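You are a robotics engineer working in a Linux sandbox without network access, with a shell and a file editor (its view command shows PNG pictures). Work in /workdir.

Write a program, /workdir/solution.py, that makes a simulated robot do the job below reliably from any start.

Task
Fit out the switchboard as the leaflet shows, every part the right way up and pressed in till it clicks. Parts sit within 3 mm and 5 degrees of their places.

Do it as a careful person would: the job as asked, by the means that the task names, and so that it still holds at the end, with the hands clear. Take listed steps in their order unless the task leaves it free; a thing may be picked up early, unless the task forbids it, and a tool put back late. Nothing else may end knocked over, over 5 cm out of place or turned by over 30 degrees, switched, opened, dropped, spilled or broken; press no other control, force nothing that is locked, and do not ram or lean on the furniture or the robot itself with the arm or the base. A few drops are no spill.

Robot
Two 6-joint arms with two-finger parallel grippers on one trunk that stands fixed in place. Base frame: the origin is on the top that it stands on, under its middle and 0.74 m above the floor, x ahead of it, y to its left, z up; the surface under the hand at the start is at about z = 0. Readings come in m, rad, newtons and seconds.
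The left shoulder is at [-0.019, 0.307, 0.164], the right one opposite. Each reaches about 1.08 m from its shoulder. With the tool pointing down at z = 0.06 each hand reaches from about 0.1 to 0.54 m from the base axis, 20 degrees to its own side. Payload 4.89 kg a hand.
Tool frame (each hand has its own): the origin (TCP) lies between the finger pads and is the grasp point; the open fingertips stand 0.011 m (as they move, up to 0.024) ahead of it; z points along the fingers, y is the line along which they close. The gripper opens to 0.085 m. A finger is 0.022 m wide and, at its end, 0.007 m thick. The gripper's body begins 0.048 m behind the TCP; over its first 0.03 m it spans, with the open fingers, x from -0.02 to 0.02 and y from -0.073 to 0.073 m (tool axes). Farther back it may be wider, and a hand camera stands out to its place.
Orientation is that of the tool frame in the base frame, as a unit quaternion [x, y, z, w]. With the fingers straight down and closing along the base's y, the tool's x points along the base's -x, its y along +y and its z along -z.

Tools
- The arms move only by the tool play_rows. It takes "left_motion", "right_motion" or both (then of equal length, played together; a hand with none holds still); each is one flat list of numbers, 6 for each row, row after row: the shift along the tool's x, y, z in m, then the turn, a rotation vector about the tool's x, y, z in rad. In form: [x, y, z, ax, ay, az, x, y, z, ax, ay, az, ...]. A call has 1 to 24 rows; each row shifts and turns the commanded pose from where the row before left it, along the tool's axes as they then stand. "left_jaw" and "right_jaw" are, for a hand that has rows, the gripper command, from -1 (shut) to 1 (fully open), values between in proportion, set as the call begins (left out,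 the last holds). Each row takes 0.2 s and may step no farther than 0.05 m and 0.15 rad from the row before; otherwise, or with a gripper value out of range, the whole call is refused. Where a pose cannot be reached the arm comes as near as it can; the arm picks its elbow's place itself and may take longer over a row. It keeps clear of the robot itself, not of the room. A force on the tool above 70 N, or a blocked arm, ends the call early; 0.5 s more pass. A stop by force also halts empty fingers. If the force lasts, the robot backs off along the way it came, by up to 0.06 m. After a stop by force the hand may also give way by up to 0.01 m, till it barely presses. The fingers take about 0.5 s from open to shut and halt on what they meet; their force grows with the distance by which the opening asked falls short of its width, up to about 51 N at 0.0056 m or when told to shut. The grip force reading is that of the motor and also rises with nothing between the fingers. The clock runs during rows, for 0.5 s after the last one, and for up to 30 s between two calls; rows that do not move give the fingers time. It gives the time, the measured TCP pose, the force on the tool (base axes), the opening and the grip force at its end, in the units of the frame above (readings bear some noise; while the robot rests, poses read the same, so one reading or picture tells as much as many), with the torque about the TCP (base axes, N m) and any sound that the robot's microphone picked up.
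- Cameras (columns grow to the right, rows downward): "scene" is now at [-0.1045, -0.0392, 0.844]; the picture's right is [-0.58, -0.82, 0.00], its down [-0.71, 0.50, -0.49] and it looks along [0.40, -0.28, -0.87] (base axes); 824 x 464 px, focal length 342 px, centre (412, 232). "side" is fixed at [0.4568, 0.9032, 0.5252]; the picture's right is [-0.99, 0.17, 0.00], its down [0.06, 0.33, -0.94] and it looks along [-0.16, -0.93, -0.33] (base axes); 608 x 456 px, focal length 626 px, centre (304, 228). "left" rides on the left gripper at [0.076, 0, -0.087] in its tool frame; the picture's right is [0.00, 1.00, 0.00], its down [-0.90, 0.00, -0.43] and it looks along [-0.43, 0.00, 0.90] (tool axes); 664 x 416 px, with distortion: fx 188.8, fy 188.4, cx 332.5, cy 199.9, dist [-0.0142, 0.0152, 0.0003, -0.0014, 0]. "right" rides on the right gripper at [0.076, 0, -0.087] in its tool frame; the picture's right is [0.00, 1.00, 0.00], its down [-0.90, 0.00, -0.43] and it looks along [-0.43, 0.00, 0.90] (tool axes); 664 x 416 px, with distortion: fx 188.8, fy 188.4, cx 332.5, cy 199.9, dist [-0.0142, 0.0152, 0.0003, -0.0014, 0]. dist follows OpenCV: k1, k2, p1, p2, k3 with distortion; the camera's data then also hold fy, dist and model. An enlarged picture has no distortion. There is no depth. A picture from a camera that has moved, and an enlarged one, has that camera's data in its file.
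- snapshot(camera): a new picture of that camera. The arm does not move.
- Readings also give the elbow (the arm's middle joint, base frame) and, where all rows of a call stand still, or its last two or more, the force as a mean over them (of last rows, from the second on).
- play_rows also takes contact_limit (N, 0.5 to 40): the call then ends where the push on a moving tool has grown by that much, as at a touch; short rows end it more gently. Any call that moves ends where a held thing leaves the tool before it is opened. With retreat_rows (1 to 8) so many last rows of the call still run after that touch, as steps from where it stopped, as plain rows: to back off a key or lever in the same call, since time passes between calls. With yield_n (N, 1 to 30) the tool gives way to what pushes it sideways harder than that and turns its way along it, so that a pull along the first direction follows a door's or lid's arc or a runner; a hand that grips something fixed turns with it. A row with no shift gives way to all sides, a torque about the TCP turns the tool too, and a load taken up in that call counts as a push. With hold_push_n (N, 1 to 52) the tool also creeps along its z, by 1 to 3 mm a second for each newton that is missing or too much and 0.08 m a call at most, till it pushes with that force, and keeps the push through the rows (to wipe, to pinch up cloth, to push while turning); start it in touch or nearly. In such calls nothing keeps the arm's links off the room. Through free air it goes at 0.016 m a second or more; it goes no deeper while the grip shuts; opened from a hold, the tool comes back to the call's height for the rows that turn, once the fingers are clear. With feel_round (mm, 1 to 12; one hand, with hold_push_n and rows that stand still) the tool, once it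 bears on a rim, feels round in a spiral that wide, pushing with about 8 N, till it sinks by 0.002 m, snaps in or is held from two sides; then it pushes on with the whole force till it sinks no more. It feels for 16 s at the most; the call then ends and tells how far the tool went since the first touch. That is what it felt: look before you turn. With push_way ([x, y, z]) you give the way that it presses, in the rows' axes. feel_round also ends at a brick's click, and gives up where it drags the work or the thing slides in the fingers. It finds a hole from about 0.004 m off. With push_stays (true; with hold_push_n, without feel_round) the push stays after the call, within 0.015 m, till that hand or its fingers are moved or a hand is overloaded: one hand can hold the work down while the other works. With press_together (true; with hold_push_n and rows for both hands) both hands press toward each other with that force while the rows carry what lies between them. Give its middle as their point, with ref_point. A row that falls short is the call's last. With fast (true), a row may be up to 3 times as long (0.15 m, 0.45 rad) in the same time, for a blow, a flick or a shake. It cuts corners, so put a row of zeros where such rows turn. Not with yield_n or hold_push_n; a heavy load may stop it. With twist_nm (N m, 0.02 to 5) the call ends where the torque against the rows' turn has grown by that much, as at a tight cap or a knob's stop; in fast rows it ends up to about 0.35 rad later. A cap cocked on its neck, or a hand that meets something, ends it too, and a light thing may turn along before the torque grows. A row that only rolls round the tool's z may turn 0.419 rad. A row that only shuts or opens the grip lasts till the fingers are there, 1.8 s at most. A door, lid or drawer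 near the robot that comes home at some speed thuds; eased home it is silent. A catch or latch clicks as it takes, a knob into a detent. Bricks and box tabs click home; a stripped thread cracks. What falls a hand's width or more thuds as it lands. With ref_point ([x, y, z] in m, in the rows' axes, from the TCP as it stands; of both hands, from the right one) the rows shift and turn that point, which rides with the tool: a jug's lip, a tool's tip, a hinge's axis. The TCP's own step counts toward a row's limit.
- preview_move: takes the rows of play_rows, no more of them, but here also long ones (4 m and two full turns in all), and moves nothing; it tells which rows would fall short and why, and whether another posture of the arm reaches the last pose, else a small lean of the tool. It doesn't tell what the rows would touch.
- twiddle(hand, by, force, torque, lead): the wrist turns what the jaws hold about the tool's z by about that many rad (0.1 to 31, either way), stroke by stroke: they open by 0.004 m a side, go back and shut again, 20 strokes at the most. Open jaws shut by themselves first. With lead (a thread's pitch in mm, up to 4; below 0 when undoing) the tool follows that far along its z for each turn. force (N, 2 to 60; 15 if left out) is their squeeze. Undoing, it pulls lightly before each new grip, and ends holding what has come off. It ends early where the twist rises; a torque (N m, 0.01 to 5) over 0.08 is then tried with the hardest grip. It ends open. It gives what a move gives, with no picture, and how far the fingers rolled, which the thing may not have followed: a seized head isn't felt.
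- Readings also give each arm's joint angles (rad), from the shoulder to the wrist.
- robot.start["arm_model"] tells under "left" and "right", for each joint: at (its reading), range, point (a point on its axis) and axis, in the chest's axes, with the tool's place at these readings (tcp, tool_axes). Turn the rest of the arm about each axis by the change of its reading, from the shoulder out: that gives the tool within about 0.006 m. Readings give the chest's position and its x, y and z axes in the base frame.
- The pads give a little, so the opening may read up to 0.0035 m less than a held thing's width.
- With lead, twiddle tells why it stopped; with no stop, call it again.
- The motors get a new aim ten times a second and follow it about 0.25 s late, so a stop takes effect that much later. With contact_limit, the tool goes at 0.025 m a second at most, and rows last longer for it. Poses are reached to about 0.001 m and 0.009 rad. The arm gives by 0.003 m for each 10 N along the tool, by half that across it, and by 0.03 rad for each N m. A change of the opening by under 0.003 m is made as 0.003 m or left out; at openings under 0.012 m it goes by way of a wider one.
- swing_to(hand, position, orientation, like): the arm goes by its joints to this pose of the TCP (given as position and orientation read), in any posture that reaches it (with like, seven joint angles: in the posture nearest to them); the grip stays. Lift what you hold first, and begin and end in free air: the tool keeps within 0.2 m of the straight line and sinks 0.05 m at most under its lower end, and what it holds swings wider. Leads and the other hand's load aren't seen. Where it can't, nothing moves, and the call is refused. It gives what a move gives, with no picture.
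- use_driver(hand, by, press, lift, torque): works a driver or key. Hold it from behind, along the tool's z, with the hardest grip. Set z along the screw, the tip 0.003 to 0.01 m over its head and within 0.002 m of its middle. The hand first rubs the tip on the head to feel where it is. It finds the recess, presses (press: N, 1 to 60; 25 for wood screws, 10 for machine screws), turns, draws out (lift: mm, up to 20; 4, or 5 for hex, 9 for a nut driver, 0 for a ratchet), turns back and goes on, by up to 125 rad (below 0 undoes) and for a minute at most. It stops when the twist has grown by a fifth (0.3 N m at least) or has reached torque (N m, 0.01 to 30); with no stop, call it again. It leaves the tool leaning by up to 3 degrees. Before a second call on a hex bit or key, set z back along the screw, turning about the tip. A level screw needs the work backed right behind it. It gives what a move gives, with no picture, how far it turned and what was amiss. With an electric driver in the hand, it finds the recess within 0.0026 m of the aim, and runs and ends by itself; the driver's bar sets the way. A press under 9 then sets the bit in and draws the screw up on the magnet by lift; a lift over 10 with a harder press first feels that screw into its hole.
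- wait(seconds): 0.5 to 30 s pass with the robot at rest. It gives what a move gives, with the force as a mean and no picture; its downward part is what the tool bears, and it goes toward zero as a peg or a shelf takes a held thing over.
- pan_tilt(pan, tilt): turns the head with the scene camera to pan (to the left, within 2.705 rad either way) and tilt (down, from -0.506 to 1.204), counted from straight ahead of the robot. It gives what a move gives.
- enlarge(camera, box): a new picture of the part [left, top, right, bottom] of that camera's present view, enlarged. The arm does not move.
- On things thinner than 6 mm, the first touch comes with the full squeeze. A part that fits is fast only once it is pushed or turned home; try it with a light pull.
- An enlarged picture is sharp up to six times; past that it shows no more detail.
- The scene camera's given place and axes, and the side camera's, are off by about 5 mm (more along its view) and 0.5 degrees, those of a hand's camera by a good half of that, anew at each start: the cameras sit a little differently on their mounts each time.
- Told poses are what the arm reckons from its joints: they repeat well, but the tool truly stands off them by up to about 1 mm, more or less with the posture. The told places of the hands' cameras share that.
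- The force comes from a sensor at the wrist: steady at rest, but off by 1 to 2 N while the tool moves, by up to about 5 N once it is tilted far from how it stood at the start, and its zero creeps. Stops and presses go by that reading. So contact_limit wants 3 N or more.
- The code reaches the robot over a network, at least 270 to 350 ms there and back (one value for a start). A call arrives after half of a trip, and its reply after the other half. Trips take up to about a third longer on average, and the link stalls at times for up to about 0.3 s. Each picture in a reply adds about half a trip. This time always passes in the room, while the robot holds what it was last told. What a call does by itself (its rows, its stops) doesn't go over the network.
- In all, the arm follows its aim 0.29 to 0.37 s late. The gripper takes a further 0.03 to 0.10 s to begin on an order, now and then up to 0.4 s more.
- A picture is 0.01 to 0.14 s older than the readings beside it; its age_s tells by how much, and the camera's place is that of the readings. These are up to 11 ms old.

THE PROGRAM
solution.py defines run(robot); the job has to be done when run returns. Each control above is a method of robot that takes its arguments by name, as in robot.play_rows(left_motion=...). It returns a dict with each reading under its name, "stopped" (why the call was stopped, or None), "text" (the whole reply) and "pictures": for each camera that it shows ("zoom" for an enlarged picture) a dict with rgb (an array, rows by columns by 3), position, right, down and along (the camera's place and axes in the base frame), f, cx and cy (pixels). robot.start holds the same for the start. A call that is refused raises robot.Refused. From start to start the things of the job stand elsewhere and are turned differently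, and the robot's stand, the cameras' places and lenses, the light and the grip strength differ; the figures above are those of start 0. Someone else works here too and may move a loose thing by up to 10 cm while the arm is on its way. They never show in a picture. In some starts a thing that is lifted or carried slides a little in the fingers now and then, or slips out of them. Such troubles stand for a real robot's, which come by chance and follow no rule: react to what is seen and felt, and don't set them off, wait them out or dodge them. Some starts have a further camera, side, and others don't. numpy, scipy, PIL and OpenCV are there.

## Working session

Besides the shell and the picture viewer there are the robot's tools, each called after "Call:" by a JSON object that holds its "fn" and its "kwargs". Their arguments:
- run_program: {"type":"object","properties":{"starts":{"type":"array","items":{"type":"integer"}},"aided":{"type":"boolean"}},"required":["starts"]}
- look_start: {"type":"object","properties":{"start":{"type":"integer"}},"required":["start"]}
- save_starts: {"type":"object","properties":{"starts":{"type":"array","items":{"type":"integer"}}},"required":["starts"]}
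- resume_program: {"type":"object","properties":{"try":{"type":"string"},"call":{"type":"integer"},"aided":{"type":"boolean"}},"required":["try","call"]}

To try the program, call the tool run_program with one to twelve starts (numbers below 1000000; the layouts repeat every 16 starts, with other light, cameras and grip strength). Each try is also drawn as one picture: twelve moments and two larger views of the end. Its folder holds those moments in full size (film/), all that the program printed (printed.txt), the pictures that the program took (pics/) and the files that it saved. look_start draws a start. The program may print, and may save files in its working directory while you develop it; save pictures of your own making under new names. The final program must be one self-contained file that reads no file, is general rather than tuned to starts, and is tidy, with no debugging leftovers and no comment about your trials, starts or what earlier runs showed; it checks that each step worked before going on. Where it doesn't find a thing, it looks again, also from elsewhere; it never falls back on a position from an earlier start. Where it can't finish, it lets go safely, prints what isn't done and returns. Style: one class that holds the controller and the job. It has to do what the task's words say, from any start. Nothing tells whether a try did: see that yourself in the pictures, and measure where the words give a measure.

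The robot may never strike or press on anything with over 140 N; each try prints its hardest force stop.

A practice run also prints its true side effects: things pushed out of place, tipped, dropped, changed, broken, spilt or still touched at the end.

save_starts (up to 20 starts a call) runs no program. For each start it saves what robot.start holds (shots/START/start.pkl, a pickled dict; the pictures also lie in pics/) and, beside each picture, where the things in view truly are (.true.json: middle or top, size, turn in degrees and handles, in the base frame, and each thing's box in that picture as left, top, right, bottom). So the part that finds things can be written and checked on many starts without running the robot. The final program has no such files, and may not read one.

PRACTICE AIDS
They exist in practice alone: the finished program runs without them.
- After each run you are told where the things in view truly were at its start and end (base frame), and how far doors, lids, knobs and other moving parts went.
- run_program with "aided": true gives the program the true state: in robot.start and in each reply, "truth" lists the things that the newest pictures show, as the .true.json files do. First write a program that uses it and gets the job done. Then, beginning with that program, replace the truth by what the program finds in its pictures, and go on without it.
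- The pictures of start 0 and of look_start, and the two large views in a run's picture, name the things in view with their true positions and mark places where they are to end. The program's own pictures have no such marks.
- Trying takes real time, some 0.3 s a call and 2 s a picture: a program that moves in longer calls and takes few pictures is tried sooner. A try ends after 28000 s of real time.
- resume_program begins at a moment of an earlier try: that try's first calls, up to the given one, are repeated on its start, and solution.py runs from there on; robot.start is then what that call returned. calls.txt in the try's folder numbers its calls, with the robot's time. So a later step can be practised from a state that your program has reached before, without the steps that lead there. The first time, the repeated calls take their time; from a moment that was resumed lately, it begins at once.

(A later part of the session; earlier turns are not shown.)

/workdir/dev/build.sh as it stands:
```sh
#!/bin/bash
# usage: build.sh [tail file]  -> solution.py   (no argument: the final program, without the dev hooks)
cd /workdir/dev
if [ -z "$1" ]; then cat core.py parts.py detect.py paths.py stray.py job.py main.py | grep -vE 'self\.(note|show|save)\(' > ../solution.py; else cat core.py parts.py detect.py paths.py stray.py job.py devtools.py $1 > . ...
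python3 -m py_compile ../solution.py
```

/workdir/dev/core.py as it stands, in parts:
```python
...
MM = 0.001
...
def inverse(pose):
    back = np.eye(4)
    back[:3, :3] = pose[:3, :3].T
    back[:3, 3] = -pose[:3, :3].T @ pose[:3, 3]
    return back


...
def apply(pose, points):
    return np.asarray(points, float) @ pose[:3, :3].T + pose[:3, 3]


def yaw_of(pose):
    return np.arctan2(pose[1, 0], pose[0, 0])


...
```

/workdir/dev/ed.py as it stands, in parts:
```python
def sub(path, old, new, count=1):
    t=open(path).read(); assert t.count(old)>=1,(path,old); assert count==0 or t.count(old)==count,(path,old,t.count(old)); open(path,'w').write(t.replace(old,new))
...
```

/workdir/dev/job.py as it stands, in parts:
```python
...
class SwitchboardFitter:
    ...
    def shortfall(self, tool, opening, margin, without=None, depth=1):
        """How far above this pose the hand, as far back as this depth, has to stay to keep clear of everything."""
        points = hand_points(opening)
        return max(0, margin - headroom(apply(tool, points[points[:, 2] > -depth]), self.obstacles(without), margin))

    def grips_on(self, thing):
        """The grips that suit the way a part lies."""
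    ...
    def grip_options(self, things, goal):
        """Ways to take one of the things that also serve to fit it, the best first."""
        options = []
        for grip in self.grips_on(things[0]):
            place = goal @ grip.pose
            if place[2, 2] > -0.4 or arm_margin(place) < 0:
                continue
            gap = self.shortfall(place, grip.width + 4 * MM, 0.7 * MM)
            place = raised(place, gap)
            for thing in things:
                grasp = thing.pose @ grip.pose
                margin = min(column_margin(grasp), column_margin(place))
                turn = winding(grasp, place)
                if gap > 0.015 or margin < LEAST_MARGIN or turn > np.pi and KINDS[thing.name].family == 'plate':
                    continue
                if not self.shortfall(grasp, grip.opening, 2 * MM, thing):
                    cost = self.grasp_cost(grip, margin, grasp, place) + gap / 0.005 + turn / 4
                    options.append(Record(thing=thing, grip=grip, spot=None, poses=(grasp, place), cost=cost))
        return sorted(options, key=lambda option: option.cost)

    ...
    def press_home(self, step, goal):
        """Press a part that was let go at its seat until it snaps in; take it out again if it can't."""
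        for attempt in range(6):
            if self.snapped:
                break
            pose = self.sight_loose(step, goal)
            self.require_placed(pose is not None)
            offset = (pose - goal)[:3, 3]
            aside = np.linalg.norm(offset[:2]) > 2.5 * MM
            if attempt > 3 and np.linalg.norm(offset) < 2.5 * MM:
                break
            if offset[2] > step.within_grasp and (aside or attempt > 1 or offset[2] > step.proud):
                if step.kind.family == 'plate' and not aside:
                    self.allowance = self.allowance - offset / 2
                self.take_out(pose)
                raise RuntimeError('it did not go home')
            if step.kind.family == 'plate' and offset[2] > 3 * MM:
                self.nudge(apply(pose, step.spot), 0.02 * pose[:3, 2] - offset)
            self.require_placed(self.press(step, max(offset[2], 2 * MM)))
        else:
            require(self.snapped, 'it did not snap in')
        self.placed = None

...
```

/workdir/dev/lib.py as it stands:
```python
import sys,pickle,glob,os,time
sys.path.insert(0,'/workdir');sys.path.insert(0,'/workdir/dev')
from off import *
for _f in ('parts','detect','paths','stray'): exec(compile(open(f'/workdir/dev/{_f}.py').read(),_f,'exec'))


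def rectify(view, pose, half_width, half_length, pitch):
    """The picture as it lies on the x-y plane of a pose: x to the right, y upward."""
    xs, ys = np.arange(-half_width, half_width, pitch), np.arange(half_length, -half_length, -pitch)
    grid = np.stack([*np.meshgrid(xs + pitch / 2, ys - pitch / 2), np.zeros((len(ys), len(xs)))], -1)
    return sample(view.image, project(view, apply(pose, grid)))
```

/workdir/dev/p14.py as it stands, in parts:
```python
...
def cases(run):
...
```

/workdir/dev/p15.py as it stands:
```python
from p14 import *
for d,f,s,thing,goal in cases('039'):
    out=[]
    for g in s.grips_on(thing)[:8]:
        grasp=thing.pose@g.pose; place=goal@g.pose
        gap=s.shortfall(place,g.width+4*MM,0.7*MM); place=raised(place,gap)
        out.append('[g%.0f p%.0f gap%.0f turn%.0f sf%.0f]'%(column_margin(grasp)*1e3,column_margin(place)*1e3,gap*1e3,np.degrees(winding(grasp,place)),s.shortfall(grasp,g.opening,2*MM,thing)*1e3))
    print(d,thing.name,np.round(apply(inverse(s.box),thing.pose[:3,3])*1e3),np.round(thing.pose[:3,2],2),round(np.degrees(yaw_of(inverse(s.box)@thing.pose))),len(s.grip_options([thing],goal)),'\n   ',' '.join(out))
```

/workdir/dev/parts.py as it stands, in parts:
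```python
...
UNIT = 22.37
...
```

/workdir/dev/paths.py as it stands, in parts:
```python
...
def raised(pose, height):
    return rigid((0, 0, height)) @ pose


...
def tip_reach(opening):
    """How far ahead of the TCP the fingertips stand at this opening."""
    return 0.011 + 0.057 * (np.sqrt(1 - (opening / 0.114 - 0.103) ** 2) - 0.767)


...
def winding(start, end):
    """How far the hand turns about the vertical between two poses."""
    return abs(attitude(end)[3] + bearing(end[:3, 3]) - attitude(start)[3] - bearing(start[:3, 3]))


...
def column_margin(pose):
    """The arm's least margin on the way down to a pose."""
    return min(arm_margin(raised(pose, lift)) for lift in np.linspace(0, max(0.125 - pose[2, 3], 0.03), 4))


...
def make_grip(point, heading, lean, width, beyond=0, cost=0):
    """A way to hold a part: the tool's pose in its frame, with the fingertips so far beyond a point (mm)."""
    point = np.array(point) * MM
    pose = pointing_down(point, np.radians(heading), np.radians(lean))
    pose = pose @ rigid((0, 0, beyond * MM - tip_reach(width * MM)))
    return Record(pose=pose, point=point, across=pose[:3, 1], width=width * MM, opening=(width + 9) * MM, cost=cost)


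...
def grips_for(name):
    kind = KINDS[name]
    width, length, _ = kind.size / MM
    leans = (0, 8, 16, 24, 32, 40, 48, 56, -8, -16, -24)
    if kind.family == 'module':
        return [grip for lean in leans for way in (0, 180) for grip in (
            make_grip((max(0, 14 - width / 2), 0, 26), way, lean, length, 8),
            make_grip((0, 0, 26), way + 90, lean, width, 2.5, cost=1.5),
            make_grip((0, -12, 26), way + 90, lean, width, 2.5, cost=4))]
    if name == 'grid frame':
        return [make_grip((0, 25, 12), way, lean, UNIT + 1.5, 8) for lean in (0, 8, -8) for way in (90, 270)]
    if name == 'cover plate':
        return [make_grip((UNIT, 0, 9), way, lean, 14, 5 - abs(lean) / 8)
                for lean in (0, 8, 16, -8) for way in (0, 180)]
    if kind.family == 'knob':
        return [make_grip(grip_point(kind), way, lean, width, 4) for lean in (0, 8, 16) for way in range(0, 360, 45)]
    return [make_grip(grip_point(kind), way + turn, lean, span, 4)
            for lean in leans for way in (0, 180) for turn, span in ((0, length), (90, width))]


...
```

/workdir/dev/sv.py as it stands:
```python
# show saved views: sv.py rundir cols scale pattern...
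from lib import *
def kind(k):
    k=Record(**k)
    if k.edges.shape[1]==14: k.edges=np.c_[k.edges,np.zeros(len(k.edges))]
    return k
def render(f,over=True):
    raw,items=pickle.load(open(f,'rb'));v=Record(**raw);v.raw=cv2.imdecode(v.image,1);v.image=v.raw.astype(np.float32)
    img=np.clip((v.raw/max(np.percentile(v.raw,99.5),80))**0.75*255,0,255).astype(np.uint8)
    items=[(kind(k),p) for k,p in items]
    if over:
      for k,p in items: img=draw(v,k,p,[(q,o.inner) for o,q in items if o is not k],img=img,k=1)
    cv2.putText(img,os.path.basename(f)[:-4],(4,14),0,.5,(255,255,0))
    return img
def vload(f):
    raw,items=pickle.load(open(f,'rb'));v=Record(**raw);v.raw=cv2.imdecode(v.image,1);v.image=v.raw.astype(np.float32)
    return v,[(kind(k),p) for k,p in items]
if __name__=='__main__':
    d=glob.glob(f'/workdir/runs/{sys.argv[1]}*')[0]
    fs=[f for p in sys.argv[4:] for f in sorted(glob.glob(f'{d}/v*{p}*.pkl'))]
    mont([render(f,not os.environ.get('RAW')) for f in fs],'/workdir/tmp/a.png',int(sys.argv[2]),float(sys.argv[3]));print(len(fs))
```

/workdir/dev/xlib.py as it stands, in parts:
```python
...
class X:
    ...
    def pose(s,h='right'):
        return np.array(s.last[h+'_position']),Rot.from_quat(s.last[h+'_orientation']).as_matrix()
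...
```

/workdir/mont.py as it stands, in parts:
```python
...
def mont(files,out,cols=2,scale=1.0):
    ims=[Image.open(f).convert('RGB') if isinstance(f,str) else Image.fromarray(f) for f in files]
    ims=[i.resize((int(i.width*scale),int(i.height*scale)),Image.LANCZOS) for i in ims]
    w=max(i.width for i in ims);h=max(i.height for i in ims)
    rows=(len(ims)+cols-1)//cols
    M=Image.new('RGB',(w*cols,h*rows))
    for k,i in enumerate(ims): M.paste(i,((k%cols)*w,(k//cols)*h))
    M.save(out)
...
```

```bash
cd /workdir/dev; cat ed.py; cp job.py job_039.py; cp paths.py paths_039.py; python3 - <<'EOF'
from ed import *
sub('job.py',"gap = self.shortfall(place, grip.width + 4 * MM, 0.7 * MM)\n            place","gap = self.shortfall(place, grip.width + 4 * MM, 0.7 * MM, things[0])\n            place")
sub('job.py',"self.allowance - offset / 2","self.allowance - offset / 4")
sub('paths.py',"""        return [make_grip((0, 25, 12), way, lean, UNIT + 1.5, 8) for lean in (0, 8, -8) for way in (90, 270)]
""","""        return [make_grip((units * UNIT, y, 12), way, lean, UNIT + 1.5, beyond, cost)
                for units, y, beyond, cost in ((0, 25, 8, 0), (0, 25, 5, 8), (-1, 25, 6, 10), (0, -25, 6, 12))
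                for lean in (0, 8, -8) for way in (90, 270)]
""")
sub('paths.py',"""        return [make_grip((UNIT, 0, 9), way, lean, 14, 5 - abs(lean) / 8)
                for lean in (0, 8, 16, -8) for way in (0, 180)]
""","""        return [make_grip((units * UNIT, 0, 9), way, lean, 14, 5 - abs(lean) / 8, cost)
                for units, cost in ((1, 0), (0, 10), (-1, 12)) for lean in (0, 8, 16, -8) for way in (0, 180)]
""")
EOF
sed -i 's/gap=s.shortfall(place,g.width+4\*MM,0.7\*MM)/gap=s.shortfall(place,g.width+4*MM,0.7*MM,thing)/; s/s.grips_on(thing)\[:8\]/s.grips_on(thing)/' p15.py; sed -i "s/print(d,thing.name.*/opts=s.grip_options([thing],goal); print(d,thing.name,np.round(apply(inverse(s.box),thing.pose[:3,3])*1e3),np.round(thing.pose[:3,2],2),len(opts),[(np.round(o.grip.point*1e3).tolist(),round(o.cost,1)) for o in opts[:4]])/" p15.py; cat lib2.py; ./build.sh full.py; python3 p15.py
```

```text
def sub(path, old, new, count=1):
    t=open(path).read(); assert t.count(old)>=1,(path,old); assert count==0 or t.count(old)==count,(path,old,t.count(old)); open(path,'w').write(t.replace(old,new))
def between(path, start, end, new):
    t=open(path).read(); a=t.index(start); b=t.index(end,a+1); open(path,'w').write(t[:a]+new+t[b:])
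from lib import *
exec(compile(open('/workdir/dev/job.py').read(),'job','exec'))
def offline(path):
    s=SwitchboardFitter.__new__(SwitchboardFitter);vars(s).update(pickle.load(open(glob.glob('/workdir/runs/'+path)[0],'rb')));return s
_offline=offline
def offline(path):
    from sv import vload
    s=_offline(path);s.doubted=[]
    if not hasattr(s,'furniture'):
        d=os.path.dirname(glob.glob('/workdir/runs/'+path)[0]);s.furniture=[(s.box,RIGHT_WALL),*find_leaflet([vload(f)[0] for f in sorted(glob.glob(d+'/v*sweep.pkl'))[:5]],s.tint)]
    return s
039_start0 grid frame [-135.   84.   38.] [0.18 0.22 0.96] 6 [([0.0, 25.0, 12.0], np.float64(0.7)), ([0.0, 25.0, 12.0], np.float64(1.2)), ([0.0, 25.0, 12.0], np.float64(8.7)), ([0.0, 25.0, 12.0], np.float64(9.2))]
039_start12 grid frame [-143.   74.   40.] [0.13 0.26 0.96] 6 [([0.0, 25.0, 12.0], np.float64(0.7)), ([0.0, 25.0, 12.0], np.float64(1.1)), ([0.0, 25.0, 12.0], np.float64(8.7)), ([0.0, 25.0, 12.0], np.float64(9.1))]
039_start12 grid frame [-71.  29.  51.] [0.1  0.06 0.99] 0 []
039_start14 grid frame [-134.   85.   39.] [0.18 0.22 0.96] 6 [([0.0, 25.0, 12.0], np.float64(0.7)), ([0.0, 25.0, 12.0], np.float64(1.3)), ([0.0, 25.0, 12.0], np.float64(8.7)), ([0.0, 25.0, 12.0], np.float64(9.3))]
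039_start2 grid frame [-89.  86.  48.] [0.23 0.27 0.94] 6 [([0.0, 25.0, 12.0], np.float64(1.1)), ([0.0, 25.0, 12.0], np.float64(1.7)), ([0.0, 25.0, 12.0], np.float64(9.1)), ([0.0, 25.0, 12.0], np.float64(9.7))]
039_start4 grid frame [-177.   72.   33.] [0.16 0.19 0.97] 7 [([0.0, 25.0, 12.0], np.float64(0.5)), ([0.0, 25.0, 12.0], np.float64(1.0)), ([0.0, 25.0, 12.0], np.float64(8.5)), ([0.0, 25.0, 12.0], np.float64(9.0))]
039_start4 grid frame [-71.  22.  51.] [0.09 0.06 0.99] 10 [([0.0, 25.0, 12.0], np.float64(0.1)), ([0.0, 25.0, 12.0], np.float64(0.2)), ([0.0, 25.0, 12.0], np.float64(0.4)), ([0.0, 25.0, 12.0], np.float64(0.9))]
039_start7 grid frame [-166.   72.   36.] [0.08 0.27 0.96] 7 [([0.0, 25.0, 12.0], np.float64(0.7)), ([0.0, 25.0, 12.0], np.float64(0.9)), ([0.0, 25.0, 12.0], np.float64(8.7)), ([0.0, 25.0, 12.0], np.float64(8.9))]
039_start7 grid frame [-144.   79.   39.] [0.13 0.26 0.96] 6 [([0.0, 25.0, 12.0], np.float64(0.7)), ([0.0, 25.0, 12.0], np.float64(1.1)), ([0.0, 25.0, 12.0], np.float64(8.7)), ([0.0, 25.0, 12.0], np.float64(9.1))]
039_start7 cover plate [69. 93. 49.] [ 0.33 -0.2   0.93] 7 [([22.0, 0.0, 9.0], np.float64(3.2)), ([22.0, 0.0, 9.0], np.float64(4.1)), ([22.0, 0.0, 9.0], np.float64(4.1)), ([22.0, 0.0, 9.0], np.float64(4.6))]
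```

```bash
cd /workdir/dev; cat > p16.py <<'EOF'
from p14 import *
for d,f,s,thing,goal in cases('039'):
    if s.grip_options([thing],goal): continue
    print(np.round(inverse(s.box)@thing.pose,3), s.box[:3,3])
    for g in s.grips_on(thing):
        grasp=thing.pose@g.pose; place=goal@g.pose
        gap=s.shortfall(place,g.width+4*MM,0.7*MM,thing); place=raised(place,gap)
        print(np.round(g.point*1e3),np.round(g.pose[:3,2],2),round(np.degrees(yaw_of(g.pose))),'[g%.0f p%.0f gap%.0f turn%.0f sf%.1f]'%(column_margin(grasp)*1e3,column_margin(place)*1e3,gap*1e3,np.degrees(winding(grasp,place)),s.shortfall(grasp,g.opening,2*MM,thing)*1e3), np.round(apply(inverse(s.box),apply(grasp,np.array([0,0,tip_reach(g.opening)])))*1e3))
EOF
python3 p16.py
```

```text
[[ 1.    0.04 -0.06 -0.07]
 [-0.03  0.99  0.1   0.03]
 [ 0.06 -0.1   0.99  0.05]
 [ 0.    0.    0.    1.  ]] [ 0.27 -0.4   0.  ]
[ 0. 25. 12.] [ 0. -0. -1.] 90 [g-7 p26 gap0 turn2 sf5.8] [-70.  54.  53.]
[ 0. 25. 12.] [-0.  0. -1.] -90 [g86 p24 gap0 turn2 sf5.8] [-70.  54.  53.]
[ 0. 25. 12.] [ 0.    0.14 -0.99] 90 [g-3 p-7 gap0 turn2 sf4.3] [-70.  55.  53.]
[ 0. 25. 12.] [-0.   -0.14 -0.99] -90 [g106 p48 gap0 turn2 sf1.3] [-70.  53.  53.]
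[ 0. 25. 12.] [ 0.   -0.14 -0.99] 90 [g-10 p59 gap0 turn2 sf1.3] [-70.  53.  53.]
[ 0. 25. 12.] [-0.    0.14 -0.99] -90 [g56 p-7 gap0 turn2 sf4.3] [-70.  55.  53.]
[ 0. 25. 12.] [ 0. -0. -1.] 90 [g-7 p28 gap0 turn2 sf2.8] [-71.  55.  56.]
[ 0. 25. 12.] [-0.  0. -1.] -90 [g86 p25 gap0 turn2 sf2.8] [-71.  55.  56.]
[ 0. 25. 12.] [ 0.    0.14 -0.99] 90 [g-4 p-4 gap0 turn2 sf1.3] [-71.  55.  56.]
[ 0. 25. 12.] [-0.   -0.14 -0.99] -90 [g107 p49 gap0 turn2 sf1.3] [-71.  54.  56.]
[ 0. 25. 12.] [ 0.   -0.14 -0.99] 90 [g-10 p62 gap0 turn2 sf1.3] [-71.  54.  56.]
[ 0. 25. 12.] [-0.    0.14 -0.99] -90 [g58 p-4 gap0 turn2 sf1.3] [-71.  55.  56.]
[-22.  25.  12.] [ 0. -0. -1.] 90 [g-14 p29 gap0 turn358 sf5.2] [-93.  55.  53.]
[-22.  25.  12.] [-0.  0. -1.] -90 [g95 p23 gap0 turn2 sf5.2] [-93.  55.  53.]
[-22.  25.  12.] [ 0.    0.14 -0.99] 90 [g-15 p-4 gap0 turn358 sf4.5] [-93.  56.  53.]
[-22.  25.  12.] [-0.   -0.14 -0.99] -90 [g114 p48 gap0 turn2 sf6.6] [-93.  55.  53.]
[-22.  25.  12.] [ 0.   -0.14 -0.99] 90 [g-13 p51 gap0 turn358 sf6.6] [-93.  55.  53.]
[-22.  25.  12.] [-0.    0.14 -0.99] -90 [g64 p-4 gap0 turn2 sf4.5] [-93.  56.  53.]
[  0. -25.  12.] [ 0. -0. -1.] 90 [g-5 p-25 gap0 turn2 sf0.0] [-72.   5.  60.]
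[  0. -25.  12.] [-0.  0. -1.] -90 [g37 p-25 gap0 turn2 sf0.0] [-72.   5.  60.]
[  0. -25.  12.] [ 0.    0.14 -0.99] 90 [g-0 p-71 gap0 turn2 sf0.0] [-72.   6.  60.]
[  0. -25.  12.] [-0.   -0.14 -0.99] -90 [g58 p1 gap0 turn2 sf0.0] [-72.   4.  60.]
[  0. -25.  12.] [ 0.   -0.14 -0.99] 90 [g-8 p6 gap0 turn2 sf0.0] [-72.   4.  60.]
[  0. -25.  12.] [-0.    0.14 -0.99] -90 [g16 p-71 gap0 turn2 sf0.0] [-72.   6.  60.]
```

```bash
cd /workdir/dev; python3 - <<'EOF'
from ed import *
sub('paths.py',"((0, 25, 8, 0), (0, 25, 5, 8), (-1, 25, 6, 10), (0, -25, 6, 12))","((0, 25, 8, 0), (0, 23, 5, 8), (0, 23, 3, 12), (-1, 23, 4, 14))")
EOF
./build.sh d3.py; python3 p15.py | cut -c1-200; python3 p16.py
```

```text
039_start0 grid frame [-135.   84.   38.] [0.18 0.22 0.96] 8 [([0.0, 25.0, 12.0], np.float64(0.7)), ([0.0, 25.0, 12.0], np.float64(1.2)), ([0.0, 23.0, 12.0], np.float64(8.7)), ([0.0, 23.0, 12.0], np.f
039_start12 grid frame [-143.   74.   40.] [0.13 0.26 0.96] 8 [([0.0, 25.0, 12.0], np.float64(0.7)), ([0.0, 25.0, 12.0], np.float64(1.1)), ([0.0, 23.0, 12.0], np.float64(8.7)), ([0.0, 23.0, 12.0], np.
039_start12 grid frame [-71.  29.  51.] [0.1  0.06 0.99] 4 [([0.0, 23.0, 12.0], np.float64(8.1)), ([0.0, 23.0, 12.0], np.float64(8.5)), ([0.0, 23.0, 12.0], np.float64(12.1)), ([0.0, 23.0, 12.0], np.fl
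039_start14 grid frame [-134.   85.   39.] [0.18 0.22 0.96] 8 [([0.0, 25.0, 12.0], np.float64(0.7)), ([0.0, 25.0, 12.0], np.float64(1.3)), ([0.0, 23.0, 12.0], np.float64(8.7)), ([0.0, 23.0, 12.0], np.
039_start2 grid frame [-89.  86.  48.] [0.23 0.27 0.94] 8 [([0.0, 25.0, 12.0], np.float64(1.1)), ([0.0, 25.0, 12.0], np.float64(1.7)), ([0.0, 23.0, 12.0], np.float64(9.1)), ([0.0, 23.0, 12.0], np.floa
039_start4 grid frame [-177.   72.   33.] [0.16 0.19 0.97] 8 [([0.0, 25.0, 12.0], np.float64(0.5)), ([0.0, 25.0, 12.0], np.float64(1.0)), ([0.0, 23.0, 12.0], np.float64(8.5)), ([0.0, 23.0, 12.0], np.f
039_start4 grid frame [-71.  22.  51.] [0.09 0.06 0.99] 12 [([0.0, 25.0, 12.0], np.float64(0.1)), ([0.0, 25.0, 12.0], np.float64(0.2)), ([0.0, 25.0, 12.0], np.float64(0.4)), ([0.0, 25.0, 12.0], np.flo
039_start7 grid frame [-166.   72.   36.] [0.08 0.27 0.96] 8 [([0.0, 25.0, 12.0], np.float64(0.7)), ([0.0, 25.0, 12.0], np.float64(0.9)), ([0.0, 23.0, 12.0], np.float64(8.7)), ([0.0, 23.0, 12.0], np.f
039_start7 grid frame [-144.   79.   39.] [0.13 0.26 0.96] 8 [([0.0, 25.0, 12.0], np.float64(0.7)), ([0.0, 25.0, 12.0], np.float64(1.1)), ([0.0, 23.0, 12.0], np.float64(8.7)), ([0.0, 23.0, 12.0], np.f
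039_start7 cover plate [69. 93. 49.] [ 0.33 -0.2   0.93] 7 [([22.0, 0.0, 9.0], np.float64(3.2)), ([22.0, 0.0, 9.0], np.float64(4.1)), ([22.0, 0.0, 9.0], np.float64(4.1)), ([22.0, 0.0, 9.0], np.float64
```

Call:
{"fn": "run_program", "kwargs": {"starts": [0,2,4,7,12,14], "aided": true}}

```text
start 0: the program ran to its end; ended at 1238 s after 777 calls; force stops 0; side effects: none; picture: runs/040_start0/film.png
truly, at the start (base frame, m): grid frame middle [0.339, -0.131, 0.007], turned -87.0 degrees; pilot lamp module middle [0.121, -0.626, 0.016], turned -66.0 degrees; rocker switch module middle [0.213, -0.243, 0.017], turned -90.0 degrees; rocker switch module middle [0.221, -0.738, 0.017], turned -107.0 degrees; rocker switch module middle [0.141, -0.127, 0.017], turned -95.0 degrees; bell push module middle [0.139, -0.085, 0.017], turned -80.0 degrees; fan regulator module middle [0.121, -0.007, 0.02], turned -86.0 degrees; dimmer module middle [0.167, 0.064, 0.02], turned -90.0 degrees; power switch module middle [0.202, -0.82, 0.017], turned -76.0 degrees; socket module middle [0.141, -0.744, 0.015], turned -120.0 degrees; rocker switch module middle [0.197, -0.628, 0.017], turned -63.0 degrees; rocker switch module middle [0.205, -0.089, 0.017], turned -114.0 degrees; charging port module middle [0.138, -0.194, 0.015], turned -74.0 degrees; power switch module middle [0.188, -0.684, 0.017], turned -95.0 degrees; socket module middle [0.283, -0.899, 0.015], turned -123.0 degrees; cover plate middle [0.344, -0.688, 0.006], turned -91.0 degrees
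truly, at the end (base frame, m): grid frame middle [0.273, -0.4, 0.051], turned -90.0 degrees; pilot lamp module middle [0.303, -0.311, 0.052], turned -91.0 degrees; rocker switch module middle [0.243, -0.378, 0.053], turned -90.0 degrees; rocker switch module middle [0.303, -0.355, 0.053], turned -90.0 degrees; rocker switch module middle [0.303, -0.333, 0.053], turned -89.0 degrees; bell push module middle [0.303, -0.4, 0.053], turned -90.0 degrees; fan regulator module middle [0.303, -0.433, 0.056], turned -90.0 degrees; dimmer module middle [0.303, -0.478, 0.056], turned -90.0 degrees; power switch module middle [0.243, -0.311, 0.053], turned -89.0 degrees; socket module middle [0.243, -0.344, 0.051], turned -91.0 degrees; rocker switch module middle [0.243, -0.4, 0.053], turned -90.0 degrees; rocker switch module middle [0.303, -0.378, 0.053], turned -90.0 degrees; charging port module middle [0.243, -0.422, 0.051], turned -90.0 degrees; power switch module middle [0.243, -0.445, 0.053], turned -89.0 degrees; socket module middle [0.243, -0.478, 0.051], turned -90.0 degrees; cover plate middle [0.273, -0.4, 0.058], turned -90.0 degrees
grid frame: dropped on purpose.
grid frame: dropped on purpose.
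grid frame: it did not go home.
fitted 20

start 2: the program ran to its end; ended at 1280 s after 755 calls; force stops 0; side effects: none; picture: runs/040_start2/film.png
truly, at the start (base frame, m): grid frame middle [0.359, -0.117, 0.007], turned -82.0 degrees; pilot lamp module middle [0.089, -0.541, 0.016], turned -80.0 degrees; rocker switch module middle [0.2, -0.177, 0.017], turned -95.0 degrees; rocker switch module middle [0.15, -0.672, 0.017], turned -97.0 degrees; rocker switch module middle [0.225, -0.137, 0.017], turned -87.0 degrees; bell push module middle [0.142, -0.089, 0.017], turned -127.0 degrees; fan regulator module middle [0.165, 0.07, 0.02], turned -115.0 degrees; dimmer module middle [0.296, 0.058, 0.02], turned -104.0 degrees; power switch module middle [0.162, -0.745, 0.017], turned -63.0 degrees; socket module middle [0.172, -0.898, 0.015], turned -66.0 degrees; rocker switch module middle [0.212, -0.608, 0.017], turned -53.0 degrees; rocker switch module middle [0.208, -0.055, 0.017], turned -58.0 degrees; charging port module middle [0.137, -0.23, 0.015], turned -66.0 degrees; power switch module middle [0.214, -0.686, 0.017], turned -85.0 degrees; socket module middle [0.295, -0.876, 0.015], turned -105.0 degrees; cover plate middle [0.37, -0.667, 0.006], turned -82.0 degrees
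truly, at the end (base frame, m): grid frame middle [0.273, -0.4, 0.051], turned -90.0 degrees; pilot lamp module middle [0.303, -0.311, 0.052], turned -90.0 degrees; rocker switch module middle [0.303, -0.355, 0.053], turned -90.0 degrees; rocker switch module middle [0.303, -0.378, 0.053], turned -90.0 degrees; rocker switch module middle [0.303, -0.333, 0.053], turned -90.0 degrees; bell push module middle [0.303, -0.4, 0.053], turned -90.0 degrees; fan regulator module middle [0.303, -0.434, 0.056], turned -90.0 degrees; dimmer module middle [0.303, -0.478, 0.056], turned -90.0 degrees; power switch module middle [0.243, -0.445, 0.053], turned -90.0 degrees; socket module middle [0.243, -0.344, 0.051], turned -90.0 degrees; rocker switch module middle [0.243, -0.4, 0.053], turned -90.0 degrees; rocker switch module middle [0.243, -0.378, 0.053], turned -90.0 degrees; charging port module middle [0.243, -0.422, 0.051], turned -89.0 degrees; power switch module middle [0.243, -0.311, 0.053], turned -90.0 degrees; socket module middle [0.243, -0.478, 0.051], turned -90.0 degrees; cover plate middle [0.35, -0.429, 0.059], turned -91.0 degrees
grid frame: dropped on purpose.
grid frame: dropped on purpose.
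rocker switch: it no longer lies where it was seen.
cover plate: dropped on purpose.
cover plate: dropped on purpose.
GIVING UP no cover plate is to be seen
fitted 15

start 4: the program ran to its end; ended at 1265 s after 785 calls; force stops 0; side effects: none; picture: runs/040_start4/film.png
truly, at the start (base frame, m): grid frame middle [0.334, -0.214, 0.007], turned -85.0 degrees; pilot lamp module middle [0.093, -0.681, 0.016], turned -98.0 degrees; rocker switch module middle [0.205, -0.283, 0.017], turned -75.0 degrees; rocker switch module middle [0.131, -0.775, 0.017], turned -102.0 degrees; rocker switch module middle [0.151, -0.212, 0.017], turned -112.0 degrees; bell push module middle [0.114, -0.125, 0.017], turned -52.0 degrees; fan regulator module middle [0.134, -0.023, 0.02], turned -108.0 degrees; dimmer module middle [0.242, -0.019, 0.02], turned -57.0 degrees; power switch module middle [0.229, -0.832, 0.017], turned -98.0 degrees; socket module middle [0.076, -0.856, 0.015], turned -84.0 degrees; rocker switch module middle [0.167, -0.672, 0.017], turned -56.0 degrees; rocker switch module middle [0.212, -0.14, 0.017], turned -110.0 degrees; charging port module middle [0.116, -0.292, 0.015], turned -85.0 degrees; power switch module middle [0.258, -0.759, 0.017], turned -102.0 degrees; socket module middle [0.279, -0.889, 0.015], turned -100.0 degrees; cover plate middle [0.423, -0.781, 0.006], turned -86.0 degrees
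truly, at the end (base frame, m): grid frame middle [0.273, -0.5, 0.051], turned -90.0 degrees; pilot lamp module middle [0.303, -0.411, 0.052], turned -90.0 degrees; rocker switch module middle [0.243, -0.478, 0.053], turned -90.0 degrees; rocker switch module middle [0.303, -0.433, 0.053], turned -90.0 degrees; rocker switch module middle [0.243, -0.5, 0.053], turned -90.0 degrees; bell push module middle [0.303, -0.5, 0.053], turned -91.0 degrees; fan regulator module middle [0.303, -0.533, 0.056], turned -90.0 degrees; dimmer module middle [0.303, -0.578, 0.056], turned -90.0 degrees; power switch module middle [0.243, -0.411, 0.053], turned -90.0 degrees; socket module middle [0.243, -0.444, 0.051], turned -90.0 degrees; rocker switch module middle [0.303, -0.478, 0.053], turned -90.0 degrees; rocker switch module middle [0.303, -0.455, 0.053], turned -90.0 degrees; charging port module middle [0.243, -0.522, 0.051], turned -89.0 degrees; power switch module middle [0.243, -0.545, 0.053], turned -91.0 degrees; socket module middle [0.243, -0.578, 0.051], turned -90.0 degrees; cover plate middle [0.273, -0.5, 0.058], turned -90.0 degrees
grid frame: it no longer lies where it was seen.
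grid frame: dropped on purpose.
cover plate: dropped on purpose.
fitted 20

start 7: the program ran to its end; ended at 1281 s after 554 calls; force stops 0; side effects: none; picture: runs/040_start7/film.png
truly, at the start (base frame, m): grid frame middle [0.357, -0.164, 0.007], turned -77.0 degrees; pilot lamp module middle [0.119, -0.636, 0.016], turned -95.0 degrees; rocker switch module middle [0.209, -0.228, 0.017], turned -119.0 degrees; rocker switch module middle [0.148, -0.777, 0.017], turned -107.0 degrees; rocker switch module middle [0.144, -0.166, 0.017], turned -97.0 degrees; bell push module middle [0.194, -0.063, 0.017], turned -87.0 degrees; fan regulator module middle [0.096, -0.042, 0.02], turned -57.0 degrees; dimmer module middle [0.198, -0.004, 0.02], turned -81.0 degrees; power switch module middle [0.156, -0.862, 0.017], turned -110.0 degrees; socket module middle [0.163, -0.919, 0.015], turned -91.0 degrees; rocker switch module middle [0.099, -0.54, 0.017], turned -80.0 degrees; rocker switch module middle [0.188, -0.118, 0.017], turned -85.0 degrees; charging port module middle [0.121, -0.222, 0.015], turned -110.0 degrees; power switch module middle [0.24, -0.723, 0.017], turned -67.0 degrees; socket module middle [0.275, -0.955, 0.015], turned -64.0 degrees; cover plate middle [0.368, -0.736, 0.006], turned -86.0 degrees
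truly, at the end (base frame, m): grid frame middle [0.362, -0.333, 0.042], turned -87.0 degrees; pilot lamp module middle [0.119, -0.636, 0.016], turned -95.0 degrees; rocker switch module middle [0.209, -0.228, 0.017], turned -119.0 degrees; rocker switch module middle [0.148, -0.777, 0.017], turned -107.0 degrees; rocker switch module middle [0.144, -0.166, 0.017], turned -97.0 degrees; bell push module middle [0.194, -0.063, 0.017], turned -87.0 degrees; fan regulator module middle [0.096, -0.042, 0.02], turned -57.0 degrees; dimmer module middle [0.198, -0.004, 0.02], turned -81.0 degrees; power switch module middle [0.156, -0.862, 0.017], turned -110.0 degrees; socket module middle [0.163, -0.919, 0.015], turned -91.0 degrees; rocker switch module middle [0.099, -0.54, 0.017], turned -80.0 degrees; rocker switch module middle [0.188, -0.118, 0.017], turned -85.0 degrees; charging port module middle [0.121, -0.222, 0.015], turned -110.0 degrees; power switch module middle [0.24, -0.723, 0.017], turned -67.0 degrees; socket module middle [0.275, -0.955, 0.015], turned -64.0 degrees; cover plate middle [0.368, -0.736, 0.006], turned -86.0 degrees
grid frame: dropped on purpose.
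grid frame: dropped on purpose.
grid frame: the hand was stopped.
grid frame: the hand was stopped.
grid frame: the hand was stopped.
grid frame: the hand was stopped.
grid frame: the hand was stopped.
grid frame: the hand was stopped.
grid frame: the hand was stopped.
grid frame: the hand was stopped.
grid frame: the hand was stopped.
grid frame: the hand was stopped.
GIVING UP the grid frame would not go in
fitted 0

start 12: the program ran to its end; ended at 1375 s after 786 calls; force stops 0; side effects: none; picture: runs/040_start12/film.png
truly, at the start (base frame, m): grid frame middle [0.363, -0.11, 0.007], turned -89.0 degrees; pilot lamp module middle [0.151, -0.552, 0.016], turned -93.0 degrees; rocker switch module middle [0.144, -0.266, 0.017], turned -70.0 degrees; rocker switch module middle [0.1, -0.746, 0.017], turned -87.0 degrees; rocker switch module middle [0.187, -0.218, 0.017], turned -85.0 degrees; bell push module middle [0.225, 0.008, 0.017], turned -92.0 degrees; fan regulator module middle [0.145, -0.013, 0.02], turned -81.0 degrees; dimmer module middle [0.257, 0.065, 0.02], turned -115.0 degrees; power switch module middle [0.181, -0.824, 0.017], turned -78.0 degrees; socket module middle [0.185, -0.894, 0.015], turned -115.0 degrees; rocker switch module middle [0.209, -0.618, 0.017], turned -116.0 degrees; rocker switch module middle [0.167, -0.082, 0.017], turned -94.0 degrees; charging port module middle [0.108, -0.175, 0.015], turned -115.0 degrees; power switch module middle [0.1, -0.683, 0.017], turned -117.0 degrees; socket module middle [0.285, -0.892, 0.015], turned -115.0 degrees; cover plate middle [0.367, -0.673, 0.006], turned -91.0 degrees
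truly, at the end (base frame, m): grid frame middle [0.273, -0.4, 0.051], turned -90.0 degrees; pilot lamp module middle [0.303, -0.311, 0.052], turned -90.0 degrees; rocker switch module middle [0.243, -0.4, 0.053], turned -90.0 degrees; rocker switch module middle [0.303, -0.333, 0.053], turned -90.0 degrees; rocker switch module middle [0.303, -0.378, 0.053], turned -90.0 degrees; bell push module middle [0.303, -0.4, 0.053], turned -90.0 degrees; fan regulator module middle [0.303, -0.434, 0.056], turned -90.0 degrees; dimmer module middle [0.303, -0.478, 0.056], turned -90.0 degrees; power switch module middle [0.243, -0.311, 0.053], turned -90.0 degrees; socket module middle [0.243, -0.344, 0.051], turned -90.0 degrees; rocker switch module middle [0.243, -0.378, 0.053], turned -89.0 degrees; rocker switch module middle [0.303, -0.356, 0.053], turned -90.0 degrees; charging port module middle [0.243, -0.422, 0.051], turned -90.0 degrees; power switch module middle [0.243, -0.445, 0.053], turned -90.0 degrees; socket module middle [0.243, -0.478, 0.051], turned -90.0 degrees; cover plate middle [0.352, -0.44, 0.059], turned -93.0 degrees
grid frame: it no longer lies where it was seen.
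grid frame: dropped on purpose.
grid frame: the hand was stopped.
grid frame: the hand was stopped.
grid frame: dropped on purpose.
cover plate: dropped on purpose.
GIVING UP no cover plate is to be seen
fitted 15

start 14: the program ran to its end; ended at 1152 s after 712 calls; force stops 0; side effects: none; picture: runs/040_start14/film.png
truly, at the start (base frame, m): grid frame middle [0.339, -0.159, 0.007], turned -88.0 degrees; pilot lamp module middle [0.108, -0.559, 0.016], turned -106.0 degrees; rocker switch module middle [0.206, -0.285, 0.017], turned -65.0 degrees; rocker switch module middle [0.108, -0.718, 0.017], turned -91.0 degrees; rocker switch module middle [0.211, -0.155, 0.017], turned -103.0 degrees; bell push module middle [0.164, -0.065, 0.017], turned -77.0 degrees; fan regulator module middle [0.083, -0.11, 0.02], turned -89.0 degrees; dimmer module middle [0.281, 0.038, 0.02], turned -110.0 degrees; power switch module middle [0.205, -0.807, 0.017], turned -75.0 degrees; socket module middle [0.1, -0.78, 0.015], turned -116.0 degrees; rocker switch module middle [0.136, -0.619, 0.017], turned -106.0 degrees; rocker switch module middle [0.158, -0.108, 0.017], turned -92.0 degrees; charging port module middle [0.219, -0.206, 0.015], turned -107.0 degrees; power switch module middle [0.205, -0.708, 0.017], turned -66.0 degrees; socket module middle [0.197, -0.901, 0.015], turned -123.0 degrees; cover plate middle [0.343, -0.735, 0.006], turned -90.0 degrees
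truly, at the end (base frame, m): grid frame middle [0.273, -0.45, 0.051], turned -90.0 degrees; pilot lamp module middle [0.303, -0.361, 0.052], turned -89.0 degrees; rocker switch module middle [0.243, -0.45, 0.053], turned -90.0 degrees; rocker switch module middle [0.303, -0.383, 0.053], turned -90.0 degrees; rocker switch module middle [0.303, -0.428, 0.053], turned -90.0 degrees; bell push module middle [0.303, -0.45, 0.053], turned -91.0 degrees; fan regulator module middle [0.303, -0.483, 0.056], turned -90.0 degrees; dimmer module middle [0.303, -0.528, 0.056], turned -90.0 degrees; power switch module middle [0.243, -0.361, 0.053], turned -90.0 degrees; socket module middle [0.243, -0.394, 0.051], turned -90.0 degrees; rocker switch module middle [0.243, -0.428, 0.053], turned -91.0 degrees; rocker switch module middle [0.303, -0.405, 0.053], turned -90.0 degrees; charging port module middle [0.243, -0.472, 0.051], turned -90.0 degrees; power switch module middle [0.243, -0.495, 0.053], turned -90.0 degrees; socket module middle [0.243, -0.528, 0.051], turned -90.0 degrees; cover plate middle [0.349, -0.497, 0.063], turned -92.0 degrees
grid frame: dropped on purpose.
pilot lamp: it no longer lies where it was seen.
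cover plate: dropped on purpose.
cover plate: dropped on purpose.
GIVING UP no cover plate is to be seen
fitted 15
```

```bash
cd /workdir/dev; cat lg.sh ctx.sh sv.py; for s in 2 12 14 4; do echo "--- $s"; grep -nE 'DROP|leaning|GIVING|found cover|TROUBLE' ../runs/040_start$s/log.txt | cut -c1-200 | tail -14; done; echo; grep -nE 'DROP|leaning|GIVING|found grid|TROUBLE|grip|TEXT' ../runs/040_start7/log.txt | cut -c1-220 | head -40
```

```text
#!/bin/bash
# lg.sh RUNGLOB [pattern]: the log without quiet moves
for d in /workdir/runs/$1; do echo "## $(basename $d)"; sed 's/miss \[[^]]*\]//; s/np.float64//g; s/  */ /g' $d/log.txt | grep -E "${2:-TROUBLE|staging|doubt|stock|cpu|preview|stopped|short}" | cut -c1-${3:-170}; done
ctx () 
{ 
    sed 's/np.float64//g; s/  */ /g' ../runs/$1/log.txt | grep -B${3:-4} -A${4:-0} -m${5:-1} -E "$2" | cut -c1-${6:-210};
    echo ---
}
# show saved views: sv.py rundir cols scale pattern...
from lib import *
def kind(k):
    k=Record(**k)
    if k.edges.shape[1]==14: k.edges=np.c_[k.edges,np.zeros(len(k.edges))]
    return k
def render(f,over=True):
    raw,items=pickle.load(open(f,'rb'));v=Record(**raw);v.raw=cv2.imdecode(v.image,1);v.image=v.raw.astype(np.float32)
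    img=np.clip((v.raw/max(np.percentile(v.raw,99.5),80))**0.75*255,0,255).astype(np.uint8)
    items=[(kind(k),p) for k,p in items]
    if over:
      for k,p in items: img=draw(v,k,p,[(q,o.inner) for o,q in items if o is not k],img=img,k=1)
    cv2.putText(img,os.path.basename(f)[:-4],(4,14),0,.5,(255,255,0))
    return img
def vload(f):
    raw,items=pickle.load(open(f,'rb'));v=Record(**raw);v.raw=cv2.imdecode(v.image,1);v.image=v.raw.astype(np.float32)
    return v,[(kind(k),p) for k,p in items]
if __name__=='__main__':
    d=glob.glob(f'/workdir/runs/{sys.argv[1]}*')[0]
    fs=[f for p in sys.argv[4:] for f in sorted(glob.glob(f'{d}/v*{p}*.pkl'))]
    mont([render(f,not os.environ.get('RAW')) for f in fs],'/workdir/tmp/a.png',int(sys.argv[2]),float(sys.argv[3]));print(len(fs))
--- 2
174:[141 300] leaning [ 342.57 -272.16   35.  ] 3 [ 353.67 -262.78   38.17] [0.17 0.22 0.96] 0.7 3142
504:[450 789] TROUBLE it no longer lies where it was seen
518:[465 805] found cover plate [ 369.54 -665.02   -0.09] -82 0.63
529:[480 830] found cover plate [ 370.11 -664.26   -0.41] -82 0.73
703:[634 1074] DROP cover plate [ 342.46 -468.57   85.  ]
707:[637 1078] TROUBLE dropped on purpose
717:[652 1094] found cover plate [ 366.33 -471.11   -0.05] -94 0.29
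726:[667 1116] found cover plate [ 366.33 -471.11   -0.05] -94 0.29
731:[676 1136] leaning [ 366.33 -471.11   35.  ] 3 [ 356.39 -473.61   51.13] [ 0.33 -0.21  0.92] 0.81 2610
743:[690 1160] DROP cover plate [ 342.46 -427.43   85.  ]
747:[693 1164] TROUBLE dropped on purpose
774:[732 1225] leaning [ 342.52 -430.8    35.  ] 3 [ 347.34 -427.64   52.62] [ 0.3  -0.05  0.95] 0.41 326
787:[753 1269] leaning [ 342.52 -430.8    35.  ] 3 [ 347.37 -427.84   52.68] [ 0.3  -0.06  0.95] 0.42 398
788:[753 1269] GIVING UP no cover plate is to be seen
--- 12
241:[186 402] TROUBLE the hand was stopped
255:[201 418] found cover plate [ 366.5  -671.75    0.03] -91 0.61
282:[216 448] found cover plate [ 367.21 -671.01    0.25] -91 0.67
297:[225 485] leaning [ 361.91 -199.29   35.  ] 3 [ 365.83 -199.31   30.95] [0.16 0.17 0.97] 0.72 3220
309:[239 513] DROP grid frame [ 341.93 -245.87   85.  ]
313:[242 517] TROUBLE dropped on purpose
331:[257 533] found cover plate [ 367.2  -671.57    0.37] -91 0.62
349:[272 563] found cover plate [ 367.18 -671.27    0.28] -91 0.72
367:[281 601] leaning [ 341.94 -245.89   35.  ] 3 [ 344.19 -237.22   37.04] [0.09 0.27 0.96] 0.74 3367
839:[721 1265] DROP cover plate [ 341.93 -438.46   85.  ]
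843:[724 1269] TROUBLE dropped on purpose
869:[763 1322] leaning [ 342.01 -440.17   35.  ] 3 [ 348.58 -438.78   53.59] [ 0.33 -0.04  0.94] 0.43 471
882:[784 1364] leaning [ 342.01 -440.17   35.  ] 3 [ 348.55 -438.98   53.61] [ 0.33 -0.04  0.94] 0.43 433
883:[784 1364] GIVING UP no cover plate is to be seen
--- 14
61:[61 100] found cover plate [ 342.34 -735.8     0.15] -90 0.67
84:[76 131] found cover plate [ 343.02 -734.45    0.23] -90 0.69
105:[85 172] leaning [ 342.57 -360.9    35.  ] 3 [ 352.78 -341.4    46.02] [0.18 0.29 0.94] 0.64 2589
153:[128 236] TROUBLE it no longer lies where it was seen
162:[143 252] found cover plate [ 342.15 -735.98    0.08] -90 0.74
186:[158 283] found cover plate [ 342.15 -735.98    0.08] -90 0.74
663:[591 954] DROP cover plate [ 342.57 -509.2    85.  ]
667:[594 958] TROUBLE dropped on purpose
692:[633 1015] leaning [ 342.63 -509.23   35.  ] 3 [ 348.84 -512.48   57.92] [ 0.11 -0.1   0.99] 0.61 1390
704:[647 1041] DROP cover plate [ 342.57 -494.57   85.  ]
708:[650 1044] TROUBLE dropped on purpose
735:[689 1100] leaning [ 342.56 -496.28   35.  ] 3 [ 347.31 -496.81   57.37] [ 0.13 -0.07  0.99] 0.48 671
748:[710 1141] leaning [ 342.56 -496.28   35.  ] 3 [ 347.38 -496.91   57.68] [ 0.13 -0.07  0.99] 0.47 645
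749:[710 1141] GIVING UP no cover plate is to be seen
--- 4
22:[29 38] found cover plate [ 422.36 -780.55    0.39] -86 0.61
37:[34 61] TROUBLE it no longer lies where it was seen
48:[49 77] found cover plate [ 422.19 -781.18    0.27] -86 0.7
70:[58 105] leaning [ 344.97 -157.67   35.  ] 3 [ 345.37 -157.18    1.31] [0. 0. 1.] 0.78 3628
83:[72 140] DROP grid frame [ 342.78 -342.42   85.  ]
87:[75 143] TROUBLE dropped on purpose
106:[93 162] found cover plate [ 422.21 -780.76    0.21] -86 0.64
127:[105 194] found cover plate [ 422.32 -781.02    0.1 ] -86 0.7
143:[114 239] leaning [ 341.13 -342.4    35.  ] 3 [ 345.96 -331.38   35.77] [0.07 0.27 0.96] 0.68 2812
643:[580 942] DROP cover plate [ 342.78 -616.02   85.  ]
647:[583 946] TROUBLE dropped on purpose
660:[601 965] found cover plate [ 362.28 -642.84    0.11] -89 0.27
669:[613 984] found cover plate [ 360.34 -635.08    0.1 ] -88 0.32
674:[622 1004] leaning [ 360.34 -635.08   35.  ] 3 [ 354.   -640.52   40.63] [ 0.18 -0.21  0.96] 0.77 2278

30:[29 42] found grid frame [ 357.47 -164.3     0.57] -77 0.3
34:[31 42] grip [ 0. 25. 12.] -90 [-0.  0. -1.]
46:[43 82] DROP grid frame [ 342.94 -282.21   85.  ]
50:[46 86] TROUBLE dropped on purpose
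105:[85 175] leaning [ 342.99 -282.24   35.  ] 3 [ 350.56 -287.84   36.54] [0.08 0.27 0.96] 0.69 2946
106:[87 175] grip [ 0. 25. 12.] -90 [-0.  0. -1.]
117:[99 206] DROP grid frame [ 342.94 -342.91   85.  ]
121:[102 210] TROUBLE dropped on purpose
178:[141 301] leaning [ 342.93 -342.92   35.  ] 3 [ 359.31 -332.2    35.68] [0.37 0.1  0.92] 0.59 2112
179:[143 301] grip [ 0. 25. 12.] -90 [-0.  0. -1.]
182:[147 319] TEXT stopped in row 2 (right hand): the force on the tool changed by as much as was asked; the commanded pose now lies on the row's line, as far along as the tool got | 
183:[147 319] TROUBLE the hand was stopped
238:[186 407] leaning [ 342.93 -342.92   35.  ] 3 [ 360.04 -332.58   35.81] [0.38 0.1  0.92] 0.62 2378
239:[188 407] grip [ 0. 25. 12.] -90 [-0.  0. -1.]
242:[192 425] TEXT stopped in row 2 (right hand): the force on the tool changed by as much as was asked; the commanded pose now lies on the row's line, as far along as the tool got | 
243:[192 425] TROUBLE the hand was stopped
298:[231 513] leaning [ 342.93 -342.92   35.  ] 3 [ 360.2  -332.94   35.35] [0.37 0.1  0.92] 0.62 2360
299:[233 513] grip [ 0. 25. 12.] -90 [-0.  0. -1.]
302:[237 532] TEXT stopped in row 2 (right hand): the force on the tool changed by as much as was asked; the commanded pose now lies on the row's line, as far along as the tool got | 
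303:[237 532] TROUBLE the hand was stopped
358:[276 620] leaning [ 342.93 -342.92   35.  ] 3 [ 360.12 -332.97   35.7 ] [0.38 0.1  0.92] 0.62 2345
359:[278 620] grip [ 0. 25. 12.] -90 [-0.  0. -1.]
362:[282 637] TEXT stopped in row 2 (right hand): the force on the tool changed by as much as was asked; the commanded pose now lies on the row's line, as far along as the tool got | 
363:[282 637] TROUBLE the hand was stopped
418:[321 725] leaning [ 342.93 -342.92   35.  ] 3 [ 360.04 -332.97   35.74] [0.38 0.1  0.92] 0.63 2408
419:[323 725] grip [ 0. 25. 12.] -90 [-0.  0. -1.]
422:[327 743] TEXT stopped in row 2 (right hand): the force on the tool changed by as much as was asked; the commanded pose now lies on the row's line, as far along as the tool got | 
423:[327 743] TROUBLE the hand was stopped
478:[366 834] leaning [ 342.93 -342.92   35.  ] 3 [ 359.75 -332.78   35.77] [0.38 0.1  0.92] 0.62 2373
479:[368 834] grip [ 0. 25. 12.] -90 [-0.  0. -1.]
482:[372 852] TEXT stopped in row 2 (right hand): the force on the tool changed by as much as was asked; the commanded pose now lies on the row's line, as far along as the tool got | 
483:[372 852] TROUBLE the hand was stopped
538:[411 941] leaning [ 342.93 -342.92   35.  ] 3 [ 359.74 -333.12   35.82] [0.38 0.1  0.92] 0.63 2409
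539:[413 941] grip [ 0. 25. 12.] -90 [-0.  0. -1.]
542:[417 959] TEXT stopped in row 2 (right hand): the force on the tool changed by as much as was asked; the commanded pose now lies on the row's line, as far along as the tool got | 
543:[417 959] TROUBLE the hand was stopped
598:[456 1047] leaning [ 342.93 -342.92   35.  ] 3 [ 359.61 -333.03   35.08] [0.37 0.09 0.92] 0.63 2454
599:[458 1047] grip [ 0. 25. 12.] -90 [-0.  0. -1.]
602:[462 1065] TEXT stopped in row 2 (right hand): the force on the tool changed by as much as was asked; the commanded pose now lies on the row's line, as far along as the tool got | 
603:[462 1065] TROUBLE the hand was stopped
```

```bash
cd /workdir/dev; ls ../runs/040_start2/v*odd* | tail -3; ls ../runs/040_start7/v*odd* | sed -n 4,6p; ls ../runs/040_start7/v*lying* | head -3; python3 - <<'EOF'
from sv import *
fs=sorted(glob.glob('/workdir/runs/040_start2/v*odd*.pkl'))[-3:]+sorted(glob.glob('/workdir/runs/040_start7/v*odd*.pkl'))[3:6]
mont([render(f) for f in fs],'/workdir/tmp/a.png',3,0.75)
EOF
```

```text
../runs/040_start2/v0753_150_odd.pkl
../runs/040_start2/v0753_151_odd.pkl
../runs/040_start2/v0753_152_odd.pkl
../runs/040_start7/v0141_037_odd.pkl
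../runs/040_start7/v0141_038_odd.pkl
../runs/040_start7/v0141_039_odd.pkl
../runs/040_start7/v0090_025_lying.pkl
../runs/040_start7/v0146_040_lying.pkl
../runs/040_start7/v0191_053_lying.pkl
```

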